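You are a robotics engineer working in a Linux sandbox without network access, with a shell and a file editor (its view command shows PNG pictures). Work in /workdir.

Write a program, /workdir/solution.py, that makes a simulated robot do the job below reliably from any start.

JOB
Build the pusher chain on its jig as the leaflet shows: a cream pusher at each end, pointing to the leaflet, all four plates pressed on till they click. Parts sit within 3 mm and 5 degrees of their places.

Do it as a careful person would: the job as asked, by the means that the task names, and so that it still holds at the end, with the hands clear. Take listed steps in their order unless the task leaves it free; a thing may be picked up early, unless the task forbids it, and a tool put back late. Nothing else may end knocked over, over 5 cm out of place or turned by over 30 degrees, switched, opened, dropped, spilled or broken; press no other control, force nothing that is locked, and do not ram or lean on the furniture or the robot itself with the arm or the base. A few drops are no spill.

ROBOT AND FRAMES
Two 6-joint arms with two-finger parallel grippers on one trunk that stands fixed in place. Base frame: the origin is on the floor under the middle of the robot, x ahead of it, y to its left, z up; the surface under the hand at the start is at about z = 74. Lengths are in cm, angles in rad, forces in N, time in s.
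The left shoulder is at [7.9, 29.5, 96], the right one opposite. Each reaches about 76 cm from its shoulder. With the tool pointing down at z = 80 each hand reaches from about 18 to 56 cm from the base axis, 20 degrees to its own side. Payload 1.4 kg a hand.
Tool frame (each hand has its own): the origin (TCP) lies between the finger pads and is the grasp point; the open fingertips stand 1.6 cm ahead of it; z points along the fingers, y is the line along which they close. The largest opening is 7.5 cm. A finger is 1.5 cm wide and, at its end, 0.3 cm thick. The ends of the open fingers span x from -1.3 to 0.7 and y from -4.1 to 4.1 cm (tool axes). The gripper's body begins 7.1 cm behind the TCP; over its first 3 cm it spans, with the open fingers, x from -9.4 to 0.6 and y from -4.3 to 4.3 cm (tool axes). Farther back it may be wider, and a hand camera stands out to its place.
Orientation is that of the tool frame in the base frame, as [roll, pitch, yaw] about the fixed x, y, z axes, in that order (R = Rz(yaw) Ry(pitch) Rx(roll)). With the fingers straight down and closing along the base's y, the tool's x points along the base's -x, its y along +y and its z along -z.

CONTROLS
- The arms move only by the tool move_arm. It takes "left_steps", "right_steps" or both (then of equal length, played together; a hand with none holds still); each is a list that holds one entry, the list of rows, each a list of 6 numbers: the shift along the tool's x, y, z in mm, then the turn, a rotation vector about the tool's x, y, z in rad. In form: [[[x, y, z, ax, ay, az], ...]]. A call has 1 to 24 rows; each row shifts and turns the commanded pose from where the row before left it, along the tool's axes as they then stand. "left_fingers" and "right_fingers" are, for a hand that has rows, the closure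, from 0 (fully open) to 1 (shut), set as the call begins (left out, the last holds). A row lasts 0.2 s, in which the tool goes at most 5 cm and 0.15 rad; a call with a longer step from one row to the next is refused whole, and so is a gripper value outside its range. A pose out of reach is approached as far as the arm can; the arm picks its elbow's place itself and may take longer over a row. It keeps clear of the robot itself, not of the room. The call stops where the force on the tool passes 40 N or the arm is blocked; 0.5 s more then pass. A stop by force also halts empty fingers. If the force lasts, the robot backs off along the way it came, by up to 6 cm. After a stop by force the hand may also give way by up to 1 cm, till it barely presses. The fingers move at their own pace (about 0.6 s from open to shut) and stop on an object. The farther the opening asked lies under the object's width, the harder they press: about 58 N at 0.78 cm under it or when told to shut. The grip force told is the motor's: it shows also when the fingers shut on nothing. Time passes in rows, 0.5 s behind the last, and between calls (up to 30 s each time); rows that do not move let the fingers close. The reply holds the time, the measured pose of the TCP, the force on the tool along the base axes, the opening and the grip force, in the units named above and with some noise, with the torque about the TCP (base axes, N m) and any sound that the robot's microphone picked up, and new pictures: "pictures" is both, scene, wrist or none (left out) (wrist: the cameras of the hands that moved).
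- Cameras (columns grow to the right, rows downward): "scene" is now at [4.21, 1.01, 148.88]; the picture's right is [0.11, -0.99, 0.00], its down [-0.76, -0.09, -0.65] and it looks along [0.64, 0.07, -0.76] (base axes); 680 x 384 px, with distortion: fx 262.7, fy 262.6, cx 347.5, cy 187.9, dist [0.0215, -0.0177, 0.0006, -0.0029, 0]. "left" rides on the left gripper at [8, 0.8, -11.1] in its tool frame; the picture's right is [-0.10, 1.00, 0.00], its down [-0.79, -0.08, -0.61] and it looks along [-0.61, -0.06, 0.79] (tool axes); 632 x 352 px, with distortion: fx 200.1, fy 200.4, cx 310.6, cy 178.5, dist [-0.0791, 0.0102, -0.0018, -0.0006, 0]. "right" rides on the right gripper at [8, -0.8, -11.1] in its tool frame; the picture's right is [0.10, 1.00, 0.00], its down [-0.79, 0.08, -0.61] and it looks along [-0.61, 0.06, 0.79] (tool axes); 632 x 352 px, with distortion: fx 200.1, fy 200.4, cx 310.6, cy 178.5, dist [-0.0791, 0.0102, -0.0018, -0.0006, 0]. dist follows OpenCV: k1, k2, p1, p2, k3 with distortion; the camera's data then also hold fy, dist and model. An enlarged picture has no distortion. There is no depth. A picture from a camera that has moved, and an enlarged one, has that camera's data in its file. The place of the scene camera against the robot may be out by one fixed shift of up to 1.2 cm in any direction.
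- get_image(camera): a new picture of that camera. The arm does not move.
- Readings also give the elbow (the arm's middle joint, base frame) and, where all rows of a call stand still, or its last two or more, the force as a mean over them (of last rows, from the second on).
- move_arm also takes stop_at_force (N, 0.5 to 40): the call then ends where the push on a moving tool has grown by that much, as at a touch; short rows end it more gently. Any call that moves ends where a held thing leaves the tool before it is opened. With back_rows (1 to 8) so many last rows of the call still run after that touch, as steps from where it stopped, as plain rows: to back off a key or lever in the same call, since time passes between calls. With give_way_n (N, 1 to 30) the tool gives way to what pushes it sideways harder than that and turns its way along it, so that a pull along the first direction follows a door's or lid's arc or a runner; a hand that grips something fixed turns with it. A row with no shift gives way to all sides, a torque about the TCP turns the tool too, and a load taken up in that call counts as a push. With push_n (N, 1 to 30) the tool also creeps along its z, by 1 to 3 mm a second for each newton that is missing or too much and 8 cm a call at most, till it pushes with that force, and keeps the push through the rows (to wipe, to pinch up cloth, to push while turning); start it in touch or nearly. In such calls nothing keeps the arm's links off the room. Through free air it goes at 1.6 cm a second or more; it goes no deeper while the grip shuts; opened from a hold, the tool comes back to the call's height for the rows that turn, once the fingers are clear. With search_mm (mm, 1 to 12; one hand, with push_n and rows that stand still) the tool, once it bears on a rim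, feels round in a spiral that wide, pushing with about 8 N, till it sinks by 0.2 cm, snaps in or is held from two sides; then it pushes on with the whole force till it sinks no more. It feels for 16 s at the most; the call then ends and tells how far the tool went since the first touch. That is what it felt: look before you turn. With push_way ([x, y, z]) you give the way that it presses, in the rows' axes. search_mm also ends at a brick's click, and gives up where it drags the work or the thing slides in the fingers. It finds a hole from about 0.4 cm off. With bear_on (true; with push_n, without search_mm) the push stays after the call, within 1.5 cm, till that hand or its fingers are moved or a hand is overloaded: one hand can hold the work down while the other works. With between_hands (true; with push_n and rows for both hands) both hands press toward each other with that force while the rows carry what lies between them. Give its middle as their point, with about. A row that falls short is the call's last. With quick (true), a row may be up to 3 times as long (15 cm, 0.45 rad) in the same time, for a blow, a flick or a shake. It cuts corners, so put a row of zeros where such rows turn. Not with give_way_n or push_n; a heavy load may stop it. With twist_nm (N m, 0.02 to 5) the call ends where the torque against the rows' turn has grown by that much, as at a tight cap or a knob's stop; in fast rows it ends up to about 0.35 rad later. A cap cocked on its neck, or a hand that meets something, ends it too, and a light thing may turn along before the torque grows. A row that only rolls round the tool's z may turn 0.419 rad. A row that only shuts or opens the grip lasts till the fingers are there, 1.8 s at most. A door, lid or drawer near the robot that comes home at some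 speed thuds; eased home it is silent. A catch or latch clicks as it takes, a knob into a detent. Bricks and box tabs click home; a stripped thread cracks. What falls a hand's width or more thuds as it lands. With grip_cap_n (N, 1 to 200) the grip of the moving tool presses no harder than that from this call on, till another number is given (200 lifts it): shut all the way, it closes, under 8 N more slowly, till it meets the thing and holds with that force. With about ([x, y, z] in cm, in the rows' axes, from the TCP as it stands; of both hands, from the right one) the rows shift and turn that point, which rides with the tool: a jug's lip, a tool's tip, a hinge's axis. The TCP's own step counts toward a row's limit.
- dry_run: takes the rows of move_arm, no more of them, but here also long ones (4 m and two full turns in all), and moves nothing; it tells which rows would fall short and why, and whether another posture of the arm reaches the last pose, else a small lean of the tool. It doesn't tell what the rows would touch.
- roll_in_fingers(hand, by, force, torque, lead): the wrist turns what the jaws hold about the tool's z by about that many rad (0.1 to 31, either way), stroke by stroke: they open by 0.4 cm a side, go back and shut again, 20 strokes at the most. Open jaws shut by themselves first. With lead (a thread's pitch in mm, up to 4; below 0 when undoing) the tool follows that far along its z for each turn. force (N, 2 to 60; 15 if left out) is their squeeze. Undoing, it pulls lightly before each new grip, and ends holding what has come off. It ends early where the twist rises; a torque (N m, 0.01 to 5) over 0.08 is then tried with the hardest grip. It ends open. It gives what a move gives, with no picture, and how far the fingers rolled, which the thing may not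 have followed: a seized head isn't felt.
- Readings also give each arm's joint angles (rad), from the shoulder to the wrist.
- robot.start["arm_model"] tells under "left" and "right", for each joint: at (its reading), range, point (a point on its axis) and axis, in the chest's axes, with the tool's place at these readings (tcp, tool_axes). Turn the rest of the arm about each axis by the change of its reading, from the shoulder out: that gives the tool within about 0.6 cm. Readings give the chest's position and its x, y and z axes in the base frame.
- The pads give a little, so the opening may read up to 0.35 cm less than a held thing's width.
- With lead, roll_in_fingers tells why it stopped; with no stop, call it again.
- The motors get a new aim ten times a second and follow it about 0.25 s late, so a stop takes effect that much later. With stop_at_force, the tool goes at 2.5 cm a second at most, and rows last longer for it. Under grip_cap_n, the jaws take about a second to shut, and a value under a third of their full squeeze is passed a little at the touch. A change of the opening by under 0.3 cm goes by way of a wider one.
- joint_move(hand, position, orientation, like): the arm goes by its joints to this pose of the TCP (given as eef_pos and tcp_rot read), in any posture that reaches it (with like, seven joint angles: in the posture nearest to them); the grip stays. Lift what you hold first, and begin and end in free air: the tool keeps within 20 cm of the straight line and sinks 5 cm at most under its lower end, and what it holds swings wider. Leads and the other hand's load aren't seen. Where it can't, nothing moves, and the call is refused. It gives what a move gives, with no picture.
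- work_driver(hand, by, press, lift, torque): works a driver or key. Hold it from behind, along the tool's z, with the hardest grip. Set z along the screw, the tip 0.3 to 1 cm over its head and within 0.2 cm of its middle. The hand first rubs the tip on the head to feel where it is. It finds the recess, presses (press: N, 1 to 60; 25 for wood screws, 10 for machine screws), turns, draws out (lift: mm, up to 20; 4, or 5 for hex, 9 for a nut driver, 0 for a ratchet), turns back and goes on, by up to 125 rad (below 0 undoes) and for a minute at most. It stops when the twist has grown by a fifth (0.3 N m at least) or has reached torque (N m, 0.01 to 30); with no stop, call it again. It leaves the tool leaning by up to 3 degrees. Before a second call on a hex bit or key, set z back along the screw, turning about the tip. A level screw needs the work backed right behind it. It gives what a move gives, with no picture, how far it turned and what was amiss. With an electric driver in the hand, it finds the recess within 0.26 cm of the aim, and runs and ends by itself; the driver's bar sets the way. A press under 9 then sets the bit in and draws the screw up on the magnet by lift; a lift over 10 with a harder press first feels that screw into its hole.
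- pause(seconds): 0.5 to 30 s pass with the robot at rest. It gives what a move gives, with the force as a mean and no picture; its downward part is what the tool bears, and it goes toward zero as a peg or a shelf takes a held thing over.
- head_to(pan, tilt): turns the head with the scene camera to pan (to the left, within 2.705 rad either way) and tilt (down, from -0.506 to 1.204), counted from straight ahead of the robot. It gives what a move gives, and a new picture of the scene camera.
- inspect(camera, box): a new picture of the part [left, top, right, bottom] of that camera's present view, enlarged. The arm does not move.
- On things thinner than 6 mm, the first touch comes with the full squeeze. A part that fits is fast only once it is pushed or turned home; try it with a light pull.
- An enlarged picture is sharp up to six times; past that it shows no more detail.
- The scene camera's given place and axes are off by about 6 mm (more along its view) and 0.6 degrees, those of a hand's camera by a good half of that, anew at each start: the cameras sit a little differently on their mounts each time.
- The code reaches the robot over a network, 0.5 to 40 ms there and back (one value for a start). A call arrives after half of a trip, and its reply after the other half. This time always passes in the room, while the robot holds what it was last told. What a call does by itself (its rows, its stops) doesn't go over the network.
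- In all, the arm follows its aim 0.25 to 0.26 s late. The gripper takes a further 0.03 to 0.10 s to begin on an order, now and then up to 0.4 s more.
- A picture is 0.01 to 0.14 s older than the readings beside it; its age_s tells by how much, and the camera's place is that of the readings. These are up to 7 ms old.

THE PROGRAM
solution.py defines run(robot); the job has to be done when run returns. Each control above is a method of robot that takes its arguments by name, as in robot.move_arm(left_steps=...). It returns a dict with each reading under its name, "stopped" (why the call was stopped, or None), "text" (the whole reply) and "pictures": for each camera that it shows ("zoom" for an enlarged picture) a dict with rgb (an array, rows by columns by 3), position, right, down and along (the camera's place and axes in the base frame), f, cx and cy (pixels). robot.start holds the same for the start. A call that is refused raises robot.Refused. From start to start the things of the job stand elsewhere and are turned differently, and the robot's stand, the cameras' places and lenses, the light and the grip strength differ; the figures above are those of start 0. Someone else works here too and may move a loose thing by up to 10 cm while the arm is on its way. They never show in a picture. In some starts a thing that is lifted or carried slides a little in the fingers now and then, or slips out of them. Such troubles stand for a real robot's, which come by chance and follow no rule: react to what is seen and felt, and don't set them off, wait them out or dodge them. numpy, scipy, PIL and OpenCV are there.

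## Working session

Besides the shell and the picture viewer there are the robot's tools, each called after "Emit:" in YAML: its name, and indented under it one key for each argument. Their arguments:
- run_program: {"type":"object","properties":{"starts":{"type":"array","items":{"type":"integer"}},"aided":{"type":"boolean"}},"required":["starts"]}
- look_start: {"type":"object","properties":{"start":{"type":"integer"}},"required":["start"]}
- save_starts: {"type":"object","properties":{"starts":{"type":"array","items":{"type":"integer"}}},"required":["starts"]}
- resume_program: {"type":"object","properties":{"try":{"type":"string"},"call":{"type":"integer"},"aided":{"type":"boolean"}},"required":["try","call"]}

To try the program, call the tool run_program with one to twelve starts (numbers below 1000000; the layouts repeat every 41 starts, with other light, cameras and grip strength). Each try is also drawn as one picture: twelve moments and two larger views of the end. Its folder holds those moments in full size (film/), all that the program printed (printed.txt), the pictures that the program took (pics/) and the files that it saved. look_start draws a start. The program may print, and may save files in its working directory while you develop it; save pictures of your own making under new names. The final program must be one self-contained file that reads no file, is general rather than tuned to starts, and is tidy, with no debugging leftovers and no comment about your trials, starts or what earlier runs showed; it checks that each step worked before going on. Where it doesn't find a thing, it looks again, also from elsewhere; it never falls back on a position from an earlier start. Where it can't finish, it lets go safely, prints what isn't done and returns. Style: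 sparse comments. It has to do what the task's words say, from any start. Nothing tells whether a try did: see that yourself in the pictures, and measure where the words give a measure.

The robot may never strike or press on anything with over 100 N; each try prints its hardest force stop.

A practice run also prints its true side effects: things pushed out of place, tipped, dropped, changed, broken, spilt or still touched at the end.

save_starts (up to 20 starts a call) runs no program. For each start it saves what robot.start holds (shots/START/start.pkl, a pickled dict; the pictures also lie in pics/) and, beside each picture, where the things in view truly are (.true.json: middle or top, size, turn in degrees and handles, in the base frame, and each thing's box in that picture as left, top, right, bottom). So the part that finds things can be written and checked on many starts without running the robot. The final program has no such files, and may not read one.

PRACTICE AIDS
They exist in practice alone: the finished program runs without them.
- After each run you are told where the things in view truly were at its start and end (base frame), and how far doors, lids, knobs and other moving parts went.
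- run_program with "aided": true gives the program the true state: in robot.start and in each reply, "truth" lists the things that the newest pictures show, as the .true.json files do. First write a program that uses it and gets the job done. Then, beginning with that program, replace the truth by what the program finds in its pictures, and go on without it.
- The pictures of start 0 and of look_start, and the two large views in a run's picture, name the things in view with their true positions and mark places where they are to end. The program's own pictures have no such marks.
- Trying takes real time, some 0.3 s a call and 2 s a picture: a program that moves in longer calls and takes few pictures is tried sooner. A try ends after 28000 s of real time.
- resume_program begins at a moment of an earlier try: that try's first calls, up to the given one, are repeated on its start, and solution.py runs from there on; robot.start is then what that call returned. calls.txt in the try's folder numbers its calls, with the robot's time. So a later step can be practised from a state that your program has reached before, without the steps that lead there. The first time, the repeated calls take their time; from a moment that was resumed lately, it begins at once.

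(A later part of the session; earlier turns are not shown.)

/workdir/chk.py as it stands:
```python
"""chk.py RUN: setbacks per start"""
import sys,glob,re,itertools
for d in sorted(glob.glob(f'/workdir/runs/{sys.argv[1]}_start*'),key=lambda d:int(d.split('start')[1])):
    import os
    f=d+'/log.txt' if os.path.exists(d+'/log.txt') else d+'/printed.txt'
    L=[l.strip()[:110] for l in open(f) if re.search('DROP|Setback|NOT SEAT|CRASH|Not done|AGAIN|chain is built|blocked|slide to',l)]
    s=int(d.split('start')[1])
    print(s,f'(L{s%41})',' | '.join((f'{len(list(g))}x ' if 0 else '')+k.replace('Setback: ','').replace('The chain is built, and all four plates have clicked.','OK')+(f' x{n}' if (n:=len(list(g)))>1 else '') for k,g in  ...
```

```bash
cd /workdir && python chk.py 026 && tail -60 runs/026_start133/log.txt | cut -c1-220
```

```text
2 (L2) slide to [-1.09 -1.06 -6.14  0.34  0.65  0.31] F [ 1.6  0.5 -0.5] | slide to [ 0.36 -0.75 -2.24 -0.33 -0.47 -0.03] F [ 0.8 -1.3  2.9] | slide to [ -2.42   0.35 -10.59   0.07   1.14  -0.22] F [ 1.32  1.15 -0.9 ] | Setback one inner link is not where it was seen x2 | slide to [-0.54  2.47 -2.65  1.35  0.3   1.51] F [-0.6  3.2  4.7] | Setback one inner link is not where it was seen
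6 (L6) slide to [ 1.94  0.81  0.63  0.95 -1.33 -0.18] F [4.9 0.8 1.7] | slide to [ 1.17 -0.4  -3.33  0.25 -0.25  0.27] F [-4.6 -2.   2.7] | slide to [ 0.01  2.02 -3.17  0.64 -0.64  0.45] F [0.1 0.5 0.7] | slide to [ 0.67  1.11  0.22  0.95 -1.03  0.02] F [2.5 1.2 1.5] | slide to [ 2.9  -0.1   0.26 -0.18 -0.97 -0.06] F [1.4 0.2 1.8] | slide to [ -2.88  -0.3  -14.99   1.01   2.32  -0.28] F [-2.   0.8  1.7] | slide to [ 1.45 -0.11 -0.19 -0.09 -1.14  0.14] F [0.6 0.7 1.3] | slide to [ 0.62 -3.58 -9.23  0.11  1.11 -0.51] F [ 3.2 -0.5 -1. ]
18 (L18) slide to [ -1.68   1.15 -16.43   0.73   2.07   0.12] F [-3.6  0.8  1.8] | slide to [ 2.    1.96 -6.93  0.55  0.15  0.55] F [ 1.5 -0.1 -1. ] | slide to [ 0.54 -1.05 -3.04 -0.71 -0.5  -0.34] F [ 2.  -0.4 -1.1] | slide to [ -1.11   0.57 -15.28   1.     1.23   0.23] F [ 3.3  0.4 -0.9] | slide to [ 1.32  1.37 -0.1   0.5  -0.7   0.3 ] F [-0.8  2.   4. ] | slide to [ 0.67  1.96  0.12  1.1   0.22 -0.01] F [-1.3  2.2  3.2] | slide to [ 2.31  0.9  -0.57  0.02 -1.22  0.51] F [0.6 1.1 0.2] | slide to [-2.05 -0.75 -7.95 -0.05  1.59 -0.21] F [-0.7  1.1  1.6]
123 (L0) OK
124 (L1) OK
127 (L4) OK
128 (L5) one plain plate is not where it was seen | OK
129 (L6) one inner link is not where it was seen | OK
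130 (L7) one inner link is not where it was seen | OK
131 (L8) NOT SEATED | the right arm fell short: out of reach | no hand can get at one plain plate | OK
133 (L10) the right arm fell short: out of reach x2 | no pusher plate is to be found within reach x13 | Not done: pusher plate 1
170 (L6) OK

   pusher plate [0.84] next 0.26

   pusher plate [0.84] next 0.19

   pusher plate [0.84] next 0.17

   pusher plate [0.84] next 0.15

STOP None [ 0.24 -0.23  2.52  0.62  1.2  -0.11] ["hed as far as the arm can: row 23 (row 23: the arm would meet the robot's body; short by 0.1 cm and 0.052 rad)"]
Setback: the right arm fell short: out of reach
STOP None [ 0.24 -0.23  2.52  0.62  1.2  -0.11] ["ached as far as the arm can: row 1 (row 1: the arm would meet the robot's body; short by 0.9 cm and 0.017 rad)"]
STOP None [ 0.22 -0.23  2.53  0.62  1.2  -0.11] ["oached as far as the arm can: row 2 (row 2: the arm would meet the robot's body; short by 1.4 cm and 0.07 rad)"]
Setback: the right arm fell short: out of reach
   pusher plate [0.84] next 0.47

   pusher plate [0.84] next 0.48

   pusher plate [0.84] next 0.41

   pusher plate [0.84 0.86] next 0.62

Setback: no pusher plate is to be found within reach
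   pusher plate [0.84] next 0.44

Setback: no pusher plate is to be found within reach
   pusher plate [0.84] next 0.47

Setback: no pusher plate is to be found within reach
   pusher plate [0.84] next 0.44

Setback: no pusher plate is to be found within reach
   pusher plate [0.84] next 0.46

Setback: no pusher plate is to be found within reach
   pusher plate [0.84] next 0.44

Setback: no pusher plate is to be found within reach
   pusher plate [0.84] next 0.44

Setback: no pusher plate is to be found within reach
   pusher plate [0.84] next 0.47

Setback: no pusher plate is to be found within reach
   pusher plate [0.84] next 0.44

Setback: no pusher plate is to be found within reach
   pusher plate [0.84] next 0.44

Setback: no pusher plate is to be found within reach
   pusher plate [0.84] next 0.44

Setback: no pusher plate is to be found within reach
   pusher plate [0.84] next 0.45

Setback: no pusher plate is to be found within reach
   pusher plate [0.84] next 0.46

Setback: no pusher plate is to be found within reach
Not done: pusher plate 1
```

```bash
cd /workdir && grep -n "" runs/026_start133/log.txt | sed -n '1,20p' | cut -c1-200; grep -n "fell short" runs/026_start133/log.txt; wc -l runs/026_start133/log.txt; ls runs/026_start133 | head -30
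```

```text
1:   pusher plate [] next 0.48
2:   inner link [0.86 0.85 0.77 0.76] next 0
3:   pin link [0.84 0.77 0.77 0.74] next 0.44
4:   plain plate [0.99 0.98] next 0.56
5:
6:  part inner link [ 38.4  -18.85  74.05] tilt 2 score 0.86
7:  part inner link [ 45.56 -35.75  74.07] tilt 1 score 0.85
8:  part inner link [ 46.38 -28.5   74.  ] tilt 1 score 0.77
9:  part inner link [ 55.84 -27.75  74.05] tilt 1 score 0.76
10:  part pin link [35.18 23.7  74.03] tilt 1 score 0.84
11:  part pin link [51.14 38.98 74.01] tilt 0 score 0.77
12:  part pin link [45.94 31.58 73.98] tilt 0 score 0.77
13:  part pin link [43.59 38.58 74.  ] tilt 0 score 0.74
14:  part plain plate [44.7  -8.61 74.49] tilt 10 score 0.99
15:  part plain plate [48.25 12.99 74.74] tilt 54 score 0.98
16:learn left 0.87 119 [-0.09 -0.09 -0.33  0.   -0.01  0.  ] 1.0721601848734588
17:learn left 0.86 134 [-0.07 -0.01  0.07 -0.   -0.   -0.  ] 2.9557604825177286
18:learn left 0.86 125 [ 0.  0.  0.  0. -0.  0.] 0.14713177727689475
19:learn left 0.85 605 [-0.72  0.12 -0.82 -0.01  0.05  0.03] 1.8387514907045759
20:learn left 0.65 254 [-0.07 -0.14 -0.07  0.    0.    0.  ] 1.5122492517459176
422:Setback: the right arm fell short: out of reach
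425:Setback: the right arm fell short: out of reach
471 runs/026_start133/log.txt
calls.txt
film
film.png
log.txt
pics
printed.txt
solution.py
v001.jpg
v002.jpg
v003.jpg
v004.jpg
v005.jpg
v006.jpg
v007.jpg
v008.jpg
v009.jpg
v010.jpg
v011.jpg
v012.jpg
v013.jpg
v014.jpg
v015.jpg
v016.jpg
v017.jpg
v018.jpg
v019.jpg
v020.jpg
v021.jpg
v022.jpg
v023.jpg
```

```bash
cd /workdir && cat src/h_arm.py src/k_bench.py
```

```text
# ---------------------------------------------------------------- driving an arm

OPEN = 7.5
DEAD_BAND = np.array([0.0052, 0.011, 0.003, 0.002, 0.003, 0.003])
STIFFNESS = np.array([80, 80, 80, 10, 10, 10]) * 100  # N cm per rad


class Setback(Exception):
    """A step did not work out."""


def twice(look):
    """Gives a look that ends in a setback a second chance."""
    @functools.wraps(look)
    def again(*args):
        with contextlib.suppress(Setback):
            return look(*args)
        print("   AGAIN", look.__name__)  #DBG
        return look(*args)
    return again


class Arm:
    """One arm. T is where its tool truly is, goal where it should be; the command leads the goal by lead."""

    def __init__(self, robot, side):
        self.robot, self.side, self.cal = robot, side, Calibration(side)
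        self.frame = View(robot.start["pictures"][side])
        self.q, self.play, self.drag, self.lead = np.zeros((4, 6))
        self.clicks, self.grip = 0, None
        self.note(robot.start)
        self.play, self.aim = np.zeros(6), self.q
        self.goal, self.parked = self.T, False

    @property
    def T(self):
        return self.cal.hand(self.q, self.play)

    @property
    def caught(self):
        """Whether the held part has clicked home."""
        return self.grip is not None and self.clicks > self.grip.clicks

    def note(self, reply):
        angles = Rotation.from_euler("xyz", reply[self.side + "_tcp_rot"]).as_matrix()
        q = joints_for(self.side, pose(reply[self.side + "_eef_pos"], angles))
        self.play = np.clip(self.play + (q - self.q) / np.maximum(BACKLASH, 1e-3), -1, 1)
        self.q, self.gap = q, reply[self.side + "_finger_gap"]
        self.clicks += any(word in str(reply.get("heard")) for word in ("snap", "click"))
        self.force = np.array(reply.get(self.side + "_mean force", reply[self.side + "_wrist_force"]))  #DBG
        if reply.get("heard"): print("   HEARD", reply["heard"])  #DBG

    def call(self, control, **arguments):
        try:
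            reply = control(**arguments)
        except self.robot.Refused as refusal:
            raise Setback(f"the robot refused a call: {refusal}")
        if self.side + "_eef_pos" in reply:
            self.note(reply)
        return reply

    def send(self, aims, still=0, opening=None):
        """Plays the commanded joint angles as rows; a stop raises Setback."""
        rows, before, last = [], self.q - BACKLASH * self.play, self.aim
        for aim in aims:
            step = inv(forward(self.side, last)) @ forward(self.side, aim)
            pieces = int(max(np.linalg.norm(step[:3, 3]) / 4.0, np.linalg.norm(rotvec(step[:3, :3])) / 0.12)) + 1
            poses = [forward(self.side, q) for q in np.linspace(last, aim, pieces + 1)]
            for A, B in zip(poses, poses[1:]):
                step = inv(A) @ B
                rows.append([*map(float, step[:3, 3] * 10), *map(float, rotvec(step[:3, :3]))])
            last = aim
        rows += [[0.0] * 6] * still
        fingers = {} if opening is None else {self.side + "_fingers": float(np.clip(1 - opening / OPEN, 0, 1))}
        self.parked = False
        for i in range(0, len(rows), 24):
            reply = self.call(self.robot.move_arm, **{self.side + "_steps": [rows[i:i + 24]]}, **fingers)
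            if reply["stopped"] or "out of reach" in reply["text"] or "would meet" in reply["text"]:
                self.aim, self.goal, self.lead, self.drag = self.q, self.T, np.zeros(6), np.zeros(6)
                print("STOP", reply["stopped"], self.q, [l[-110:] for l in reply["text"].splitlines() if "reach" in l])  #DBG
                raise Setback(f"the {self.side} arm fell short: {reply['stopped'] or 'out of reach'}")
        went = self.q - BACKLASH * self.play - before
        taken_up = self.drag + (last - self.aim - went) / DEAD_BAND
        self.drag = np.where(np.abs(went) > 0.006, np.sign(went), taken_up).clip(-1, 1)
        self.aim = last

    def follow(self, path, still=0, opening=None):
        """Moves along joint angles, taking up the dead band of each joint that turns back."""
        aims, last, drag = [], self.aim, self.drag
        for q in path:
            step = q + self.lead - last
            way = np.sign(step) * (np.abs(step) > 0.0012)
            self.lead = self.lead + way * np.maximum(0.7 - way * drag, 0) * DEAD_BAND
            drag = (drag + (q + self.lead - last) / DEAD_BAND).clip(-1, 1)
            last = q + self.lead
            aims.append(last)
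        self.send(aims, still, opening)

    def glide(self, goal, pace=1.5, still=0, opening=None):
        """A straight line to the goal, at so many cm a row."""
        start, twist = self.goal, twist_between(self.goal, goal)
        n = int(max(np.linalg.norm(twist[:3]) / pace, np.linalg.norm(twist[3:]) / 0.08)) + 1
        path = [self.cal.joints(moved(start, twist * (k + 1) / n)) for k in range(n)]
        if leeway(np.array(path)).min() < -0.01:
            raise Setback(f"the {self.side} arm cannot reach that")
        self.goal = goal
        self.follow(path, still, opening)

    def servo(self, across=0.05, height=0.15, turn=0.6 * DEG, tries=8):
        """Works the tool toward its goal."""
        for _ in range(tries):
            miss = twist_between(self.T, self.goal)
            over = np.r_[[np.linalg.norm(miss[:2]) > across] * 2, abs(miss[2]) > height, np.abs(miss[3:]) > turn]
            if self.caught or not over.any():
                break
            step = (miss * np.where(over, 0.75, 0.25)).clip(-1, 1)
            self.lead = self.lead + self.cal.joints(moved(self.goal, step)) - self.cal.joints(self.goal)
            self.follow([self.cal.joints(self.goal)])
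        print("   servo", _, twist_between(self.T, self.goal) * [10, 10, 10, 57, 57, 57])  #DBG

    def trim(self, point, across, tries=36):
        """Brings a point that rides on the tool right over its goal, by the wrist's finer steps alone."""
        for k in range(tries):
            miss = twist_between(self.T, self.goal, apply(self.T, point))[[0, 1, 5]]
            if self.caught or np.abs(miss * (1, 1, 3)).max() < across + 0.001 * k:
                break
            X, points, axes = chain(self.side, self.q)
            slopes = np.c_[np.cross(axes, apply(X, point) - points)[:, :2], axes[:, 2]][3:].T
            step = np.linalg.solve(slopes, miss).clip(-0.012, 0.012)
            matters = np.abs(step) * np.linalg.norm(slopes * [[1], [1], [3]], axis=0) > 0.6 * across
            self.lead = self.lead + np.r_[0, 0, 0, 0.7 * step * matters]
            self.follow([self.cal.joints(self.goal)])
        print("   trim", k, miss * [10, 10, 57])  #DBG

    def bear_down(self, force):
        """Adds so many newtons to the push of the fingertips, by the joints' spring, so that they do not slide."""
        X, points, axes = chain(self.side, self.q)
        self.lead = self.lead - force * np.cross(axes, apply(X, (0, 0, TIP)) - points)[:, 2] / STIFFNESS
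        self.send(np.linspace(self.aim, self.cal.joints(self.goal) + self.lead, 4)[1:], 2)

    def fingers(self, opening):
        self.send([], 4, opening)

    def route(self, goal, terrain, load):
        """Joint angles from here to the goal, no higher over the terrain than is needed."""
        start = self.goal
        ends = self.cal.joints(start), self.cal.joints(goal)
        n = int(max(distance(start, goal) / 2.0, np.abs(ends[1] - ends[0]).max() / 0.06)) + 2
        poses = np.array([self.cal.hand(q) for q in np.linspace(*ends, n + 1)])
        poses[:, 2, 3] = np.linspace(start[2, 3], goal[2, 3], n + 1)
        lift = np.maximum(terrain.depth(poses, np.r_[finger_points(round(self.gap, 1)), load], 1.5) + 1.3,
                          terrain.depth(poses, BULK, 2.0) + 1.5).clip(0)
        apart = np.abs(np.arange(n + 1) - np.arange(n + 1)[:, None])
        lift = (lift - np.maximum(apart - 1, 0) * 0.8).max(1)
        lifted = [raised(X, h) for X, h in zip(poses, lift)]
        rise = [raised(start, h) for h in np.arange(1.5, lift[0], 1.5)]
        fall = [raised(goal, h) for h in np.arange(0, lift[-1], 1.5)][::-1]
        return [self.within_reach(X) for X in rise + lifted + fall]

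    def within_reach(self, X):
        """Joint angles for a pose, which is drawn in toward the shoulder if it is too far out."""
        inward = unit((shoulder(self.side) - X[:3, 3]) * (1, 1, 0))
        for way in np.arange(0, 15, 0.3):
            q = self.cal.joints(shifted(X, inward * way))
            if q[2] > LOWEST[2]:
                break
        return q.clip(LOWEST, HIGHEST)

    def travel(self, goal, terrain, load=np.zeros((0, 3)), opening=None):
        if leeway(self.cal.joints(goal)) < 0:
            raise Setback(f"the {self.side} arm cannot reach that")
        path = self.route(goal, terrain, load)
        self.goal, self.lead = goal, self.drag * DEAD_BAND
        self.follow(path, 1, opening)
        if np.abs(self.aim - self.q).max() > 0.045:
            self.aim = self.q + self.drag * DEAD_BAND
            self.lead = self.aim - self.cal.joints(goal)

    def camera(self, values=None):
        return self.cal.hand(self.q, self.play, values) @ self.cal.lens(values)

    def look(self, point=None, half=None):
        """A picture: the whole view, or so many cm to either side of a point."""
        if point is None:
            picture = self.call(self.robot.get_image, camera=self.side)["pictures"][self.side]
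        else:
            self.frame.X = self.camera()
            wide = min(half * self.frame.scale(point) / self.frame.size[0], 0.5) * self.frame.size
            middle = self.frame.project(point)[0].clip(wide, self.frame.size - wide)
            box = [int(v) for v in (*(middle - wide), *(middle + wide))]
            picture = self.call(self.robot.inspect, camera=self.side, box=box)["pictures"]["zoom"]
        view = View(picture, self.camera())
        view.blockers = [(gripper(round(self.gap, 1)), inv(self.cal.lens()))]
        return view


# ---------------------------------------------------------------- what is known of the bench

SEEN_TILT = 0.56 * DEG
PAST_FINGERS = np.array([-0.25, 0, 0.97])


class Bench:
    """The jig, the table and the parts. The jig is the anchor: both arms are calibrated against it."""

    def __init__(self, robot):
        self.robot, self.parts, self.mishaps, self.rise, self.searches = robot, [], [], 0.0, 0
        self.arms = [Arm(robot, side) for side in SIDES]
        self.jig, self.ground, self.uncalibrated = None, Terrain(np.full(CELLS, TABLE)), list(self.arms)
        self.focus, self.trouble, self.surveyed = None, None, None

    def prepare(self):
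        """Finds the jig and calibrates the arms, as far as that has not been done."""
        if self.jig is None:
            self.find_jig()
        if self.uncalibrated:
            self.survey()
        while self.uncalibrated:
            self.calibrate(self.uncalibrated[0])
            self.uncalibrated.pop(0)

    def terrain(self, without=None):
        return Terrain(self.ground.heights, things(p for p in self.parts if p is not without))

    def others(self, without=None):
        return [(FIXTURE, self.jig)] + things(p for p in self.parts if p is not without)

    def loose(self):
        return [p for p in self.parts if not p.seat]

    def spare_clicks(self):
        """How many clicks have been heard beyond those of the plates that are known to be home."""
        return sum(arm.clicks for arm in self.arms) - sum(p.kind in (PLAIN, PUSHER) for p in self.parts if p.seat)

    def neighbours(self, part):
        return [p for p in self.loose() if p is not part and np.linalg.norm(p.middle - part.middle) < 7.5]

    def open_seats(self, stage):
        return [seat for seat in stage if not any(p.seat is seat for p in self.parts)]

    def stage(self):
        return next(filter(self.open_seats, STAGES), None)

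    def berths(self, kind):
        """Where on the chain a part of this kind would come to lie, if it fell onto the pins or into a pocket."""
        seat = self.stage()[0]
        places = POCKETS if kind == PIN else np.arange(POCKETS[0], FIXED_PIN, PITCH)
        taken = [p.seat.x for p in self.parts if p.seat and p.kind == kind]
        return [self.jig @ pose((x, 0, seat.release)) for x in places
                if seat.kind == kind and all(abs(x - other) > 1.5 * PITCH for other in taken)]

    def park(self, but=None):
        for arm in self.arms:
            if arm is not but and not arm.parked:
                s = -SIDES[arm.side]
                arm.travel(pose([13.5, 50 * s, 96], tool(70 * DEG * s, -15 * DEG)), self.terrain())
                arm.parked = True

    def scene(self, box=None):
        """The scene camera's whole view, or its view of a box on the table."""
        if box is None:
            picture = self.robot.get_image(camera="scene")["pictures"]["scene"]
        else:
            uv = self.whole.project([(x, y, TABLE + 1) for x in box[:2] for y in box[2:]]).clip(0, self.whole.size)
            picture = self.robot.inspect(camera="scene", box=[int(v) for v in (*uv.min(0), *uv.max(0))])["pictures"]["zoom"]
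        view = View(picture)
        view.X = raised(view.X, self.rise)
        return view

    def find_jig(self):
        self.park()
        for pan, tilt in ((0, 1.05), (0, 0.9), (0.3, 1.0), (-0.3, 1.0)):
            self.whole = View(self.robot.head_to(pan=pan, tilt=tilt)["pictures"]["scene"])
            rough = rough_jig(self.whole)
            x, y = rough.X[:2, 3]
            close = self.scene((x - 21, x + 9, y - 23, y + 19))
            found = best_fit(3, 0.7, FIXTURE, rough.X, [close], spread(0.4, 0.6, 0.6, 0.6))
            if found.score > 0.5:
                self.jig, self.rise = pose([*found.X[:2, 3], TABLE], rz(yaw_of(found.X))), TABLE - found.X[2, 3]
                self.whole.X = raised(self.whole.X, self.rise)
                table, heights = table_maps(self.whole, self.jig)
                self.table, self.ground = Terrain(table), Terrain(heights, [(FIXTURE, self.jig)])
                self.ground.stamp(TRUNK, np.eye(4))
                return
        raise Setback("the jig is nowhere to be seen")

    def survey(self):
        """Finds the loose parts anew, with a hand's camera too where there was trouble. Known tumbled links are kept."""
        place, self.trouble = self.trouble, None
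        near = [] if place is None else self.close_look(place)
        self.park()
        x, y = self.jig[:2, 3]
        boxes = [(x + a, x + b, y + c, y + d) for a, b in ((-27, -4), (-11, 12)) for c, d in ((-30, 2), (-6, 26))]
        boxes += [(x + a, x + b, y + c, y + d) for a, b in ((-27, 2), (-5, 26)) for c, d in ((-61, -23), (19, 57))]
        boxes += [(x + 5, x + 26, y - 30, y + 26)]
        known = [p for p in self.parts if p.seat or (p.checked and p.kind in ON_ITS_SIDE and tilt_of(p.X) > 8 * DEG)]
        self.parts = recognise(self, [(self.scene(box), box) for box in boxes], near, known)
        for part in self.parts:
            if not (part.seat or part.checked):
                part.cov = part.cov + spread(0.012 * distance(part.X, self.jig), 0, 0, 0)
        report_parts(self)  #DBG

    def hover(self, place, count=1):
        """Brings a hand's camera to as many poses from which it sees the place, and yields that arm at each."""
        arm = self.arms[int(place[1] < 0)]
        for station in self.stations(arm, place[None], count, PAST_FINGERS, 0.03):
            self.park(but=arm)
            arm.travel(station, self.terrain(), opening=OPEN)
            yield arm

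    def close_look(self, place):
        box = place[0] - 9, place[0] + 9, place[1] - 9, place[1] + 9
        return [(arm.look(place, 16), box) for arm in self.hover(place, 3)]

    def search(self, kind):
        """Looks over the table with the hands' cameras, and tells whether another part of this kind has turned up."""
        self.searches, known = self.searches + 1, sum(p.kind == kind for p in self.parts)
        places = [self.jig[:3, 3] + (x, y, 0) for x in (-24, -11, 2, 16) for y in range(-49, 50, 14)]
        for place in sorted(places, key=lambda p: np.linalg.norm(p - self.jig[:3, 3] + (4, 0, 0))):
            self.parts = recognise(self, [], self.close_look(place), self.parts)
            if sum(p.kind == kind for p in self.parts) > known:
                return True
        return False

    def stations(self, arm, targets, count, way, scatter):
        """Poses, as unlike as can be, from which the hand's camera sees the targets that way in the tool's axes."""
        terrain, s, poses = self.terrain(), -SIDES[arm.side], []
        for target in targets[RNG.integers(len(targets), size=1500)]:
            R = tool(s * RNG.uniform(-110, 110) * DEG, RNG.uniform(-30, 20) * DEG, RNG.uniform(-10, 10) * DEG)
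            sight = R @ way + RNG.uniform(-scatter, scatter, 3)
            height = RNG.uniform(10, 15) + (R @ arm.cal.mount[:3, 3])[2]
            poses.append(pose(target + sight * height / min(sight[2], -0.5) - R @ arm.cal.mount[:3, 3], R))
        poses = np.array(poses)
        clear = terrain.depth(poses, np.r_[BULK, finger_points(OPEN)], 3.0) < -4
        poses = poses[clear & (reach_cost(arm, poses) < 0.6) & (poses[:, 0, 3] > 27)]
        if not len(poses):
            return poses
        q = arm.cal.rough_joints(poses) * (2, 2, 2, 2, 2, 1)
        chosen = [np.argmin(np.linalg.norm(q - q.mean(0), axis=1))]
        while len(chosen) < count:
            chosen.append(np.argmax(np.linalg.norm(q[:, None] - q[chosen], axis=2).min(1)))
        return poses[chosen]

    def calibrate(self, arm):
        self.park(but=arm)
        terrain, s = self.terrain(), -SIDES[arm.side]
        for opening, y in ((2.2, 32), (OPEN, 32), (2.2, 40)):
            arm.travel(pose([self.jig[0, 3] - 15, y * s, 90], tool(0)), terrain, opening=opening)
            view = arm.look(apply(arm.T, (0, 0, -0.5)), 4 + opening / 2.5)
            view.X, view.blockers = arm.cal.lens(), []
            fingers = own_fingers(round(arm.gap, 2))
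            arm.cal.learn(fingers, np.eye(4), view, arm.cal.lens, UP * TIP, spread(0.02, 0.04, 0.6, 0.6), 0.55)
        seen, learnt = moved(self.jig, np.r_[0, 0, 0, 0, SEEN_TILT, 0]), 0
        for station in self.stations(arm, apply(self.jig, [(-8 * s, -3, 1), (0, -3, 1)]), 14, arm.cal.mount[:3, 2], 0.25):
            try:
                arm.travel(station, terrain)
            except Setback:
                continue
            learnt += arm.cal.learn(FIXTURE, seen, arm.look(), arm.camera, seen[:3, 3], VIEW_NOISE, 0.4, things(self.parts))
            arm.goal = arm.T
            if learnt == 8:
                break
        if learnt < 4:
            raise Setback(f"the {arm.side} hand's camera does not make out the jig")

    def locate(self, arm, part):
        """Refines a loose part's pose with the hand's camera, and tells whether it is there."""
        view = arm.look(part.middle, 7 if part.kind == PUSHER or part.cov[0, 0] > 0.1 else 5.5)
        others = [(shape, raised(X, -0.25)) for shape, X in self.others(part)]
        guesses = [(X, part.cov) for X in (part.X, part.twin) if X is not None]
        if self.mishaps:
            guesses += [(X, spread(0.25, 0.25, 3, 3)) for X in self.berths(part.kind) if distance(X, part.X) < 3.5]
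        fits = [best_fit(3, 0.75, part.shape, X, [view], cov, others, apply(X, MIDDLE[part.kind]), rounds=3)
                for X, cov in guesses]
        found = max(fits, key=lambda f: likeness(view, part.kind, f, others, 0.8) * min(f.share + 0.5, 1))
        log(f"locate {part.kind} {np.array([f.score for f in fits])} ends {found.ends:.2f} face {face_share(view, part.kind, found.X, others):.2f} share {found.share:.2f} tilt {tilt_of(found.X) / DEG:.1f} z {found.X[2, 3]:.2f} d {twist_between(part.X, found.X) * [10, 10, 10, 57, 57, 57]}", view, [(part.shape, found.X)])  #DBG
        least = LEAST_SCORE[part.kind] * (0.75 if part.lying else 1)
        if likeness(view, part.kind, found, others, 0.8) < least or found.share < 0.25:
            return part.checked and found.share < 0.45
        there, seated = Part(part.kind, found.X, checked=True), [p for p in self.parts if p.seat]
        if echoes(part.kind, found.X, view.X[:3, 3], seated) or any(there.overlaps(p) for p in seated if p.kind == PIN):
            return False
        part.cov = np.linalg.inv(np.linalg.inv(part.cov) + found.info / 25) + spread(0.13, 0.13, 0.5, 0.5)
        part.X, part.twin, part.checked = found.X, None, True
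        return True

    def confirm(self, arm, part):
        self.focus = part
        if not (self.locate(arm, part) or self.locate(arm, part)):
            raise Setback(f"one {part.kind} is not where it was seen")

    def check_neighbours(self, arm, part):
        for other in self.neighbours(part):
            self.locate(arm, other)
```

```bash
cd /workdir && sed -n '385,432p' runs/026_start133/log.txt | cut -c1-220; cat src/n_job.py
```

```text
[110] in hand 0.76 share 0.82 gap 1.07 d [-0.06  0.03  0.12 -0.54 -0.11 -0.36]
[111] jig 0.54 n 418 d [ 0.04  0.06 -0.25  0.02  0.01  0.1 ]
   servo 0 [-0.48  1.38  1.18 -0.14 -0.06  0.15]
   trim 3 [ 0.25 -0.08  0.13]
  over: at [-0.07 -0.24  6.52] rot [-0.32  0.52 -0.13] F [-2.6 -0.6 -0.2] gap 1.07
   servo 0 [-0.21 -0.12 -0.38  0.18  0.21 -0.05]
[112] jig 0.68 n 181 d [ 0.51  0.1   0.48  0.13  0.22 -0.27]
[113] examine 0.83 [ 0.43 -0.22  1.23] rot [-2.13  0.12 -0.18]
   servo 7 [ 0.75  0.72  1.47  0.11 -0.21 -0.1 ]
   HEARD snap
   force 4 off [ 0.58 -0.32 -3.07] F [-1.54 -0.12  3.46] clicks 1
   force 8 off [ 1.09 -0.23 -4.14] F [1.   0.62 8.11] clicks 1
   pusher plate [0.84] next 0.5

   pusher plate [0.84] next 0.33

   pusher plate [0.84] next 0.46

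   pusher plate [0.84] next 0.55

   pusher plate [0.84] next 0.14

   pusher plate [0.84] next 0.07

   pusher plate [0.84] next 0

   pusher plate [0.84] next 0

   pusher plate [0.84] next 0.26

   pusher plate [0.84] next 0.19

   pusher plate [0.84] next 0.17

   pusher plate [0.84] next 0.15

STOP None [ 0.24 -0.23  2.52  0.62  1.2  -0.11] ["hed as far as the arm can: row 23 (row 23: the arm would meet the robot's body; short by 0.1 cm and 0.052 rad)"]
Setback: the right arm fell short: out of reach
STOP None [ 0.24 -0.23  2.52  0.62  1.2  -0.11] ["ached as far as the arm can: row 1 (row 1: the arm would meet the robot's body; short by 0.9 cm and 0.017 rad)"]
STOP None [ 0.22 -0.23  2.53  0.62  1.2  -0.11] ["oached as far as the arm can: row 2 (row 2: the arm would meet the robot's body; short by 1.4 cm and 0.07 rad)"]
Setback: the right arm fell short: out of reach
   pusher plate [0.84] next 0.47

   pusher plate [0.84] next 0.48

   pusher plate [0.84] next 0.41

   pusher plate [0.84 0.86] next 0.62


# ---------------------------------------------------------------- the job

MOST_STEPS, MOST_SETBACKS, MOST_SEARCHES = 70, 14, 3


def choose(bench, seats):
    """The next move and the seats that it leads to. Whatever lies on or behind the jig goes first."""
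    kind = seats[0].kind
    strays = [p for p in bench.loose() if astray(bench, p)]
    if len(strays) == 1 and strays[0].kind == kind:
        options = [(strays, seats)]
    else:
        options = [([p for p in strays if p.failures < 4], ())]
    for parts, goal in options + [([p for p in bench.loose() if p.kind == kind], seats)]:
        move = min((best_move(bench, p, goal) for p in parts), key=lambda m: m.cost, default=None)
        if move and move.cost < np.inf:
            return move, goal
    for part in bench.loose():
        for arm in bench.hover(part.middle) if part.kind == kind and not part.checked else ():
            bench.confirm(arm, part)
            bench.check_neighbours(arm, part)
            return choose(bench, seats)
    bench.focus = None
    if lacking(kind, bench.parts) and bench.searches < MOST_SEARCHES and bench.search(kind):
        return choose(bench, seats)
    raise Setback(f"no {kind} is to be found within reach")


def step(bench, seats):
    move = approach(bench, *choose(bench, seats))
    part = move.part
    log(f"== {part.kind} {part.X[:2, 3]} {move.arm.side} w{move.grasp.width}/{move.grasp.span} pitch {np.arccos(min(1, -move.start[2, 2])) / DEG:.0f} to {move.seat.x if move.seat else move.X[:3, 3]} cost {move.cost:.1f}")  #DBG
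    for seat in seats:
        if seat.kind == part.kind and seat.takes(bench.jig, part.X) and (part.failures < 2 or bench.spare_clicks()):
            return seat_part(bench, move.arm, part, seat, part.X)
    if not move.grasp.width:
        return slide(bench, move)
    grip = pick(bench, move)
    if move.seat:
        seat_part(bench, move.arm, part, move.seat, move.X)
    else:
        if part.lying:
            bench.surveyed, bench.trouble = None, move.X[:3, 3]
        set_down(bench, grip, move.X)


def free_hands(bench):
    """Puts back whatever a hand still holds, and lifts the hands off the work."""
    for arm in bench.arms:
        grip, arm.grip = arm.grip, None
        if grip:
            if arm.gap > grip.asked + 0.15 and not grip.part.seat:
                with contextlib.suppress(Setback):
                    grip.carry(raised(grip.part.X, 2.0), bench.terrain(grip.part))
                    grip.lower(grip.part.X)
            arm.fingers(max(arm.gap + 0.3, grip.width) + SLACK)
        if not arm.parked:
            with contextlib.suppress(Setback):
                arm.glide(raised(arm.goal, 4), 0.8)


def note_mishap(bench):
    """Remembers the part that gave trouble, and where to look for it."""
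    bench.focus.checked = False
    bench.mishaps.append(copy.copy(bench.focus))
    place = next((arm.grip.X[:3, 3] for arm in bench.arms if arm.grip and not arm.grip.holds), bench.focus.middle)
    bench.trouble = np.r_[place[:2], bench.terrain().under(place, 1.0)]


def build(bench):
    setbacks = 0
    for _ in range(MOST_STEPS):
        stage, bench.focus = bench.stage(), None
        if stage is None or setbacks > MOST_SETBACKS:
            return
        try:
            if bench.surveyed is not stage:
                free_hands(bench)
                bench.prepare()
                bench.survey()
                bench.surveyed = stage
            step(bench, bench.open_seats(stage))
        except Setback as setback:
            print("Setback:", setback)
            setbacks, bench.surveyed = setbacks + 1, None
            if bench.focus:
                note_mishap(bench)


def run(robot):
    bench = Bench(robot)
    try:
        build(bench)
    finally:
        for _ in range(3):
            with contextlib.suppress(Setback):
                free_hands(bench)
                bench.park()
    missing = [f"{seat.kind} {stage.index(seat) + 1}" for stage in STAGES for seat in bench.open_seats(stage)]
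    print("Not done: " + ", ".join(missing) if missing else "The chain is built, and all four plates have clicked.")
```

```bash
cd /workdir && cat src/j_scene.py src/c_kin.py
```

```text
# ---------------------------------------------------------------- the bench as the scene camera sees it

SWEEP_HEIGHT = TABLE + 0.5
LEAST_SCORE = {PUSHER: 0.6, INNER: 0.4, PIN: 0.48, PLAIN: 0.58}
MIDRIFF = [(x, y, PLATE) for x in np.linspace(-1.1, 1.1, 12) for y in np.linspace(-0.5, 0.5, 5)]
FACES = {PIN: np.array(MIDRIFF), PLAIN: np.array(MIDRIFF), INNER: np.add(MIDRIFF, (0, 0, INNER_TOP - PLATE)),
         PUSHER: np.array([(x, y, BAR_TOP) for x in (-0.25, 0.25) for y in (1, 1.4, 3, 3.7, 4.4, 5.1, 5.8)])}
FLANKS = {kind: np.array([(x, y, z) for x in (-HALF, HALF) for z in np.linspace(0.2, top, 8)])
          for kind, y, top in ((PIN, 0.39, 2.0), (INNER, 0.77, 1.6))}


class Part:
    def __init__(self, kind, X, cov=None, score=0.0, eye=None, checked=False):
        self.kind, self.shape, self.X, self.cov, self.score, self.eye = kind, SHAPES[kind], X, cov, score, eye
        self.seat, self.twin, self.failures, self.checked = None, None, 0, checked

    @property
    def middle(self):
        return apply(self.X, MIDDLE[self.kind])

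    @property
    def lying(self):
        return self.kind in ON_ITS_SIDE and tipped(self.X)

    def overlaps(self, other):
        """Whether the two would fill much the same room; until a part has been checked, its height is in doubt."""
        points = apply(inv(other.X) @ self.X, surface_points(self.kind))
        if self.checked and other.seat:
            return (other.shape.gap(points) < (0.45 if (self.kind, other.kind) == (PLAIN, PIN) else 0.15)).mean() > 0.55
        above = np.clip(points[:, 2], 0.05, 0.25)
        return np.abs(points[:, 2]).min() < 4 and (other.shape.gap(np.c_[points[:, :2], above]) < 0.45).mean() > 0.55


def echoes(kind, X, eye, known):
    """Whether a part at X would be one of the known ones over again, at another distance from the eye."""
    ray = (eye - X[:3, 3]) / (eye[2] - X[2, 3])
    return any(p.kind == kind and Part(kind, shifted(X, ray * (p.X[2, 3] - X[2, 3]))).overlaps(p) for p in known)


def things(parts):
    return [(p.shape, p.X) for p in parts]


def lacking(kind, parts):
    return sum(p.kind == kind for p in parts) < COUNT[kind]


def rough_jig(view):
    box, cell = (15, 85, -50, 50), 0.4
    stances = [pose(R=rz(yaw * DEG)) for yaw in range(-120, -59, 3)]
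    guesses = sweep(view, direction_maps(view, box, TABLE, cell), box, TABLE, cell, FIXTURE, stances, 3)
    return max((fit(FIXTURE, X, [view], spread(0.8, 0.8, 0.8, 2)) for _, X in guesses), key=lambda f: f.score)


def table_maps(view, jig):
    """Where the table top is, and the heights of the table with the leaflet that leans on it."""
    step = 5
    x, y = np.meshgrid(*(CORNER[i] + np.arange(0, CELLS[i], step) * CELL for i in (0, 1)), indexing="ij")
    points = np.stack([x, y, np.full(x.shape, TABLE)], -1)
    colour = view.sample(view.project(points.reshape(-1, 3)).reshape(*x.shape, 2))
    hue = colour / (colour.sum(2, keepdims=True) + 1)
    across, behind, _ = np.moveaxis(apply(inv(jig), points), -1, 0)
    usual = np.median(hue[(np.abs(across) > 24) & (np.abs(across) < 40) & (np.abs(behind + 7) < 10)], axis=0)
    foreign = np.linalg.norm(hue - usual, axis=2) > 0.55 * np.linalg.norm(usual - 1 / 3)
    foreign &= ~((np.abs(across - 1.8) < 20) & (behind > RACK[2] - 1) & (behind < 8.5))
    large = cv2.morphologyEx(foreign.astype(np.uint8), cv2.MORPH_OPEN, np.ones((9, 15)))
    run = (large * (behind > 4) * (np.abs(across) < 48)).cumsum(0) * step * CELL
    heights = cv2.dilate(TABLE + np.where(run > 0, 2.5 + 1.9 * run, 0).clip(max=28), np.ones((1, 5)))
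    return (np.kron(a, np.ones((step, step))) for a in (1.0 - large, heights))


def rest(kind, X, eye, terrain):
    """Slides a pose along the line of sight until the part lies on the terrain."""
    ray = (eye - X[:3, 3]) / (eye[2] - X[2, 3])
    heights = np.arange(-0.7, 5, 0.1)
    poses = np.array([shifted(X, ray * h) for h in heights])
    return poses[np.argmax(terrain.depth(poses, surface_points(kind), -0.2) < 0.05)]


def face_share(view, kind, X, others=()):
    """How much of a part's upper side has the right kind of colour, and an even one if it is flat."""
    face = FLANKS[kind] if tipped(X) and kind in FLANKS else FACES[kind]
    points = apply(X, face)
    points = points[view.shows(points, [(SHAPES[kind], raised(X, -0.1)), *others])]
    if len(points) < len(face) / 5:
        return 0.7
    colour = view.sample(view.project(points)[None])[0]
    light = colour.sum(1) + 1
    hue = colour / light[:, None]
    blue, grey = hue[:, 2] > np.maximum(hue[:, 0] + 0.09, hue[:, 1] + 0.07), np.linalg.norm(hue - 1 / 3, axis=1) < 0.085
    right = blue if kind == INNER else grey
    return (right & (tipped(X) | (np.abs(np.log(light / np.median(light))) < 0.25))).mean()


def likeness(view, kind, found, others, lenience):
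    """A fit's score; short of a clear match, less for a wrong face and for long edges that match without the ends."""
    if lenience > 0.5 and min(found.score, found.ends) > 0.8:
        return found.score
    face = face_share(view, kind, found.X, others) + lenience * (0.35 if kind == PLAIN else 1)
    return found.score * min(face, 1) * min(found.ends + (lenience if tipped(found.X) else 0.6), 1)


def mirrored(X, eye):
    """The other lean of a plate that looks the same from the eye."""
    top = apply(X, (0, 0, PLATE))
    ray = unit(eye - top)
    R = (np.eye(3) - 2 * np.outer(ray, ray)) @ X[:3, :3] * (1, 1, -1)
    return pose(top - R[:, 2] * PLATE, R)


def hanging(kind, X, terrain):
    """The gap under the higher half of a leaning part."""
    points = apply(X, surface_points(kind))
    upper = points[(points - apply(X, MIDDLE[kind]))[:, :2] @ X[:2, 2] <= 0]
    return max((upper[:, 2] - terrain.under(upper, 0.3)).min(), 0)


def within(box, X):
    return box[0] < X[0, 3] < box[1] and box[2] < X[1, 3] < box[3]


def candidates(bench, view, box, maps, kind, tumbled, terrain, others):
    """Places in the box where a part of this kind fits the picture; after a mishap, the berths are tried in any case."""
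    eye, shape, lean = view.X[:3, 3], SHAPES[kind], 7 if tumbled or kind in (PLAIN, PUSHER) else 1.5
    berths = bench.berths(kind) if bench.mishaps and not tumbled else []
    guesses = [X for X in berths if within(box, X) and face_share(view, kind, X) > 0.45]
    for stances in stances_of(kind, tumbled):
        likely = (X for worth, X in sweep(view, maps, box, SWEEP_HEIGHT, 0.2, shape, stances, 60)
                  if worth > 0.27 and bench.table.under(X[:3, 3]) and face_share(view, kind, X) > 0.45)
        guesses += itertools.islice(likely, 4 if tumbled else 7)
    for X in guesses:
        found = fit(shape, rest(kind, X, eye, terrain), [view], spread(0.25, 0.3, lean, 4), () if tumbled else others)
        if found.share > 0.5 and (tumbled or unit(eye - found.X[:3, 3]) @ found.X[:3, 2] > 0.25):
            score = likeness(view, kind, found, others, 0.3) * min(found.share + 0.2, 1)
            part = Part(kind, rest(kind, found.X, eye, terrain), spread(0.6, 0.4, max(lean, 2), 4), score, eye)
            part.dbg = found.score, found.ends, face_share(view, kind, found.X, others), found.share  #DBG
            if kind == PLAIN and tilt_of(mirrored(found.X, eye)) < 65 * DEG:
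                part.twin = rest(kind, mirrored(found.X, eye), eye, terrain)
            yield part


def cross_checked(guesses, views, parts, jig):
    """Fits the best guesses to several views at once, which a chance likeness in one of them does not survive."""
    others = [(shape, raised(X, -0.25)) for shape, X in [(FIXTURE, jig), *things(parts)]]
    seated, tried = [p for p in parts if p.seat and p.kind == guesses[0].kind] if guesses else [], []
    for guess in sorted(guesses, key=lambda p: -p.score):
        kind, shape = guess.kind, guess.shape
        alike = sum(np.linalg.norm(guess.middle - p.middle) < 1.2 for p in tried)
        if len(tried) < 16 and alike < 4 and not any(guess.overlaps(p) for p in seated):
            tried.append(guess)
            X = best_fit(2, 0.7, shape, guess.X, views, spread(0.35, 0.4, 8, 6), others, guess.middle, rounds=3).X
            fits = [fit(shape, X, [view], spread(0.1, 0.1, 1, 1), others, apply(X, MIDDLE[kind]), rounds=1) for view in views]
            total = sum(likeness(view, kind, f, others, 0.5) * f.share for view, f in zip(views, fits))
            score = total / max(sum(f.share for f in fits), 0.6 * len(views))
            yield Part(kind, X, spread(0.2, 0.2, 2, 2), score, checked=True)


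def best_of(found, parts):
    """The parts, with as many of the best that were found as are missing and have room."""
    parts = list(parts)
    hidden = sum(p.kind == INNER and p.seat is not None for p in parts) == COUNT[INNER]
    for part in sorted(found, key=lambda p: -p.score):
        room = not any(part.overlaps(p) for p in parts if not (hidden and p.kind == PIN))
        if part.score > LEAST_SCORE[part.kind] and lacking(part.kind, parts) and room:
            if part.checked or not echoes(part.kind, part.X, part.eye, parts):
                parts.append(part)
    return parts


def recognise(bench, far, near, known):
    """Adds the best matches to the known parts; those that led to mishaps rank lower.

    Far are the scene camera's (view, box) tiles, near are those of a hand's camera, all of one box.
    """
    parts, terrain = known, Terrain(bench.ground.heights, things(p for p in known if p.seat))
    far, near = ([(view, box, direction_maps(view, box, SWEEP_HEIGHT, 0.2)) for view, box in tiles] for tiles in (far, near))
    for kind in filter(lambda kind: lacking(kind, known), COUNT):
        others = [(FIXTURE, bench.jig)] + things(p for p in parts if p.kind == PUSHER and kind in (INNER, PIN))
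        mishaps = [m for m in bench.mishaps if m.kind == kind]
        found = [p for tile in far for p in candidates(bench, *tile, kind, False, terrain, others)]
        if near and (mishaps or lacking(kind, best_of(found, parts))):
            guesses = [p for p in found if within(near[0][1], p.X)]
            for guess in guesses:
                guess.score *= 0.85
            for tile, tumbled in itertools.product(near, (False, True) if kind in ON_ITS_SIDE else (False,)):
                guesses += candidates(bench, *tile, kind, tumbled, terrain, others)
            found += cross_checked(guesses, [view for view, _, _ in near], parts, bench.jig)
        for part in found:
            part.failures = sum(m.lying == part.lying and part.overlaps(m) for m in mishaps)
            part.score *= (0.96 if part.checked else 0.9) ** part.failures
        parts = best_of(found, parts)
        FOUND[kind] = found  #DBG
        print("  ", kind, np.round([p.score for p in parts if p.kind == kind], 2), "next", round(max([p.score for p in found if not any(p.overlaps(q) for q in parts)], default=0), 2), end="")  #DBG
    print()  #DBG
    for part in parts:
        if part.twin is not None and part not in known:
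            under = Terrain(terrain.heights, things(p for p in parts if p is not part))
            if hanging(PLAIN, part.X, under) > hanging(PLAIN, part.twin, under) + 0.2:
                part.X, part.twin = part.twin, part.X
    return parts
FOUND = {}  #DBG


# ---------------------------------------------------------------- the arms' kinematics

SIDES = {"left": -1.0, "right": 1.0}
LOWEST = np.array([-2.5, -1.5, 0.43, -1.53, 0.1, -2.05])
HIGHEST = np.array([3.0, 2.05, 3.0, 1.53, 3.05, 2.05])
HAND = np.array([4.4, 0, 16.63])
DOWN = np.diag([-1.0, 1.0, -1.0])


def shoulder(side):
    return np.array([6.0, -30 * SIDES[side], 96.0])


def chain(side, q):
    """The tool's pose, and a point and the direction of each joint's axis."""
    s = SIDES[side]
    R, p, points, axes = np.eye(3), shoulder(side), [], []
    for offset, axis, turn, angle in (((0, 0, 0), (0, 0, s), rz, s * q[0]), ((2, 0, 0), (0, 1, 0), ry, q[1]),
                                      ((0, 0, 26.4), (0, 1, 0), ry, q[2]), ((-6, 0, 24.5), (0, 1, 0), ry, q[3]),
                                      ((0, 0, 7.4), (s, 0, 0), rx, s * (q[4] - np.pi / 2)),
                                      ((0, 0, 0), (0, 0, s), rz, s * q[5])):
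        p = p + R @ offset
        points.append(p)
        axes.append(R @ axis)
        R = R @ turn(angle)
    return pose(p + R @ HAND, R), np.array(points), np.array(axes)


def forward(side, q):
    return chain(side, q)[0]


def joints_for(side, X):
    """Joint angles for one pose or a stack of poses; a pose too far away gives a negative elbow."""
    s, R = SIDES[side], X[..., :3, :3]
    wrist = X[..., :3, 3] - R @ HAND - shoulder(side)
    yaw = np.arctan2(wrist[..., 1], wrist[..., 0])
    ahead = np.cos(yaw)[..., None] * R[..., 0, :] + np.sin(yaw)[..., None] * R[..., 1, :]
    aside = np.cos(yaw)[..., None] * R[..., 1, :] - np.sin(yaw)[..., None] * R[..., 0, :]
    pitch = np.arctan2(ahead[..., 2], R[..., 2, 2]) % (2 * np.pi)
    out = np.hypot(wrist[..., 0], wrist[..., 1]) - 2 - 7.4 * np.sin(pitch)
    high = wrist[..., 2] - 7.4 * np.cos(pitch)
    upper, lower, crank = 26.4, np.hypot(24.5, 6), np.arctan2(6, 24.5)
    cosine = (out ** 2 + high ** 2 - upper ** 2 - lower ** 2) / (2 * upper * lower)
    bend = np.arccos(np.clip(cosine, -1, 1))
    lean = np.arctan2(out, high) - np.arctan2(lower * np.sin(bend), upper + lower * np.cos(bend))
    return np.stack([s * yaw, lean, bend + crank - np.sqrt(2 * np.maximum(cosine - 1, 0)), pitch - lean - bend - crank,
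                     np.pi / 2 - s * np.arcsin(np.clip(aside[..., 2], -1, 1)),
                     s * np.arctan2(aside[..., 0], aside[..., 1])], -1)


def leeway(q):
    return np.minimum(q - LOWEST, HIGHEST - q).min(-1)


def tool(yaw, pitch=0.0, roll=0.0):
    """Fingers down; at yaw 0 the camera is on the robot's side, and a negative pitch points them outward."""
    return rz(yaw) @ rx(roll) @ DOWN @ ry(pitch)


def mount(side):
    k = -SIDES[side]
    axes = [[-0.0972 * k, -0.788, -0.608], [0.995, -0.0775 * k, -0.0585 * k], [0, -0.611, 0.792]]
    return pose([8.04, 0.82 * k, -11.1], Rotation.from_matrix(axes).as_matrix())
```

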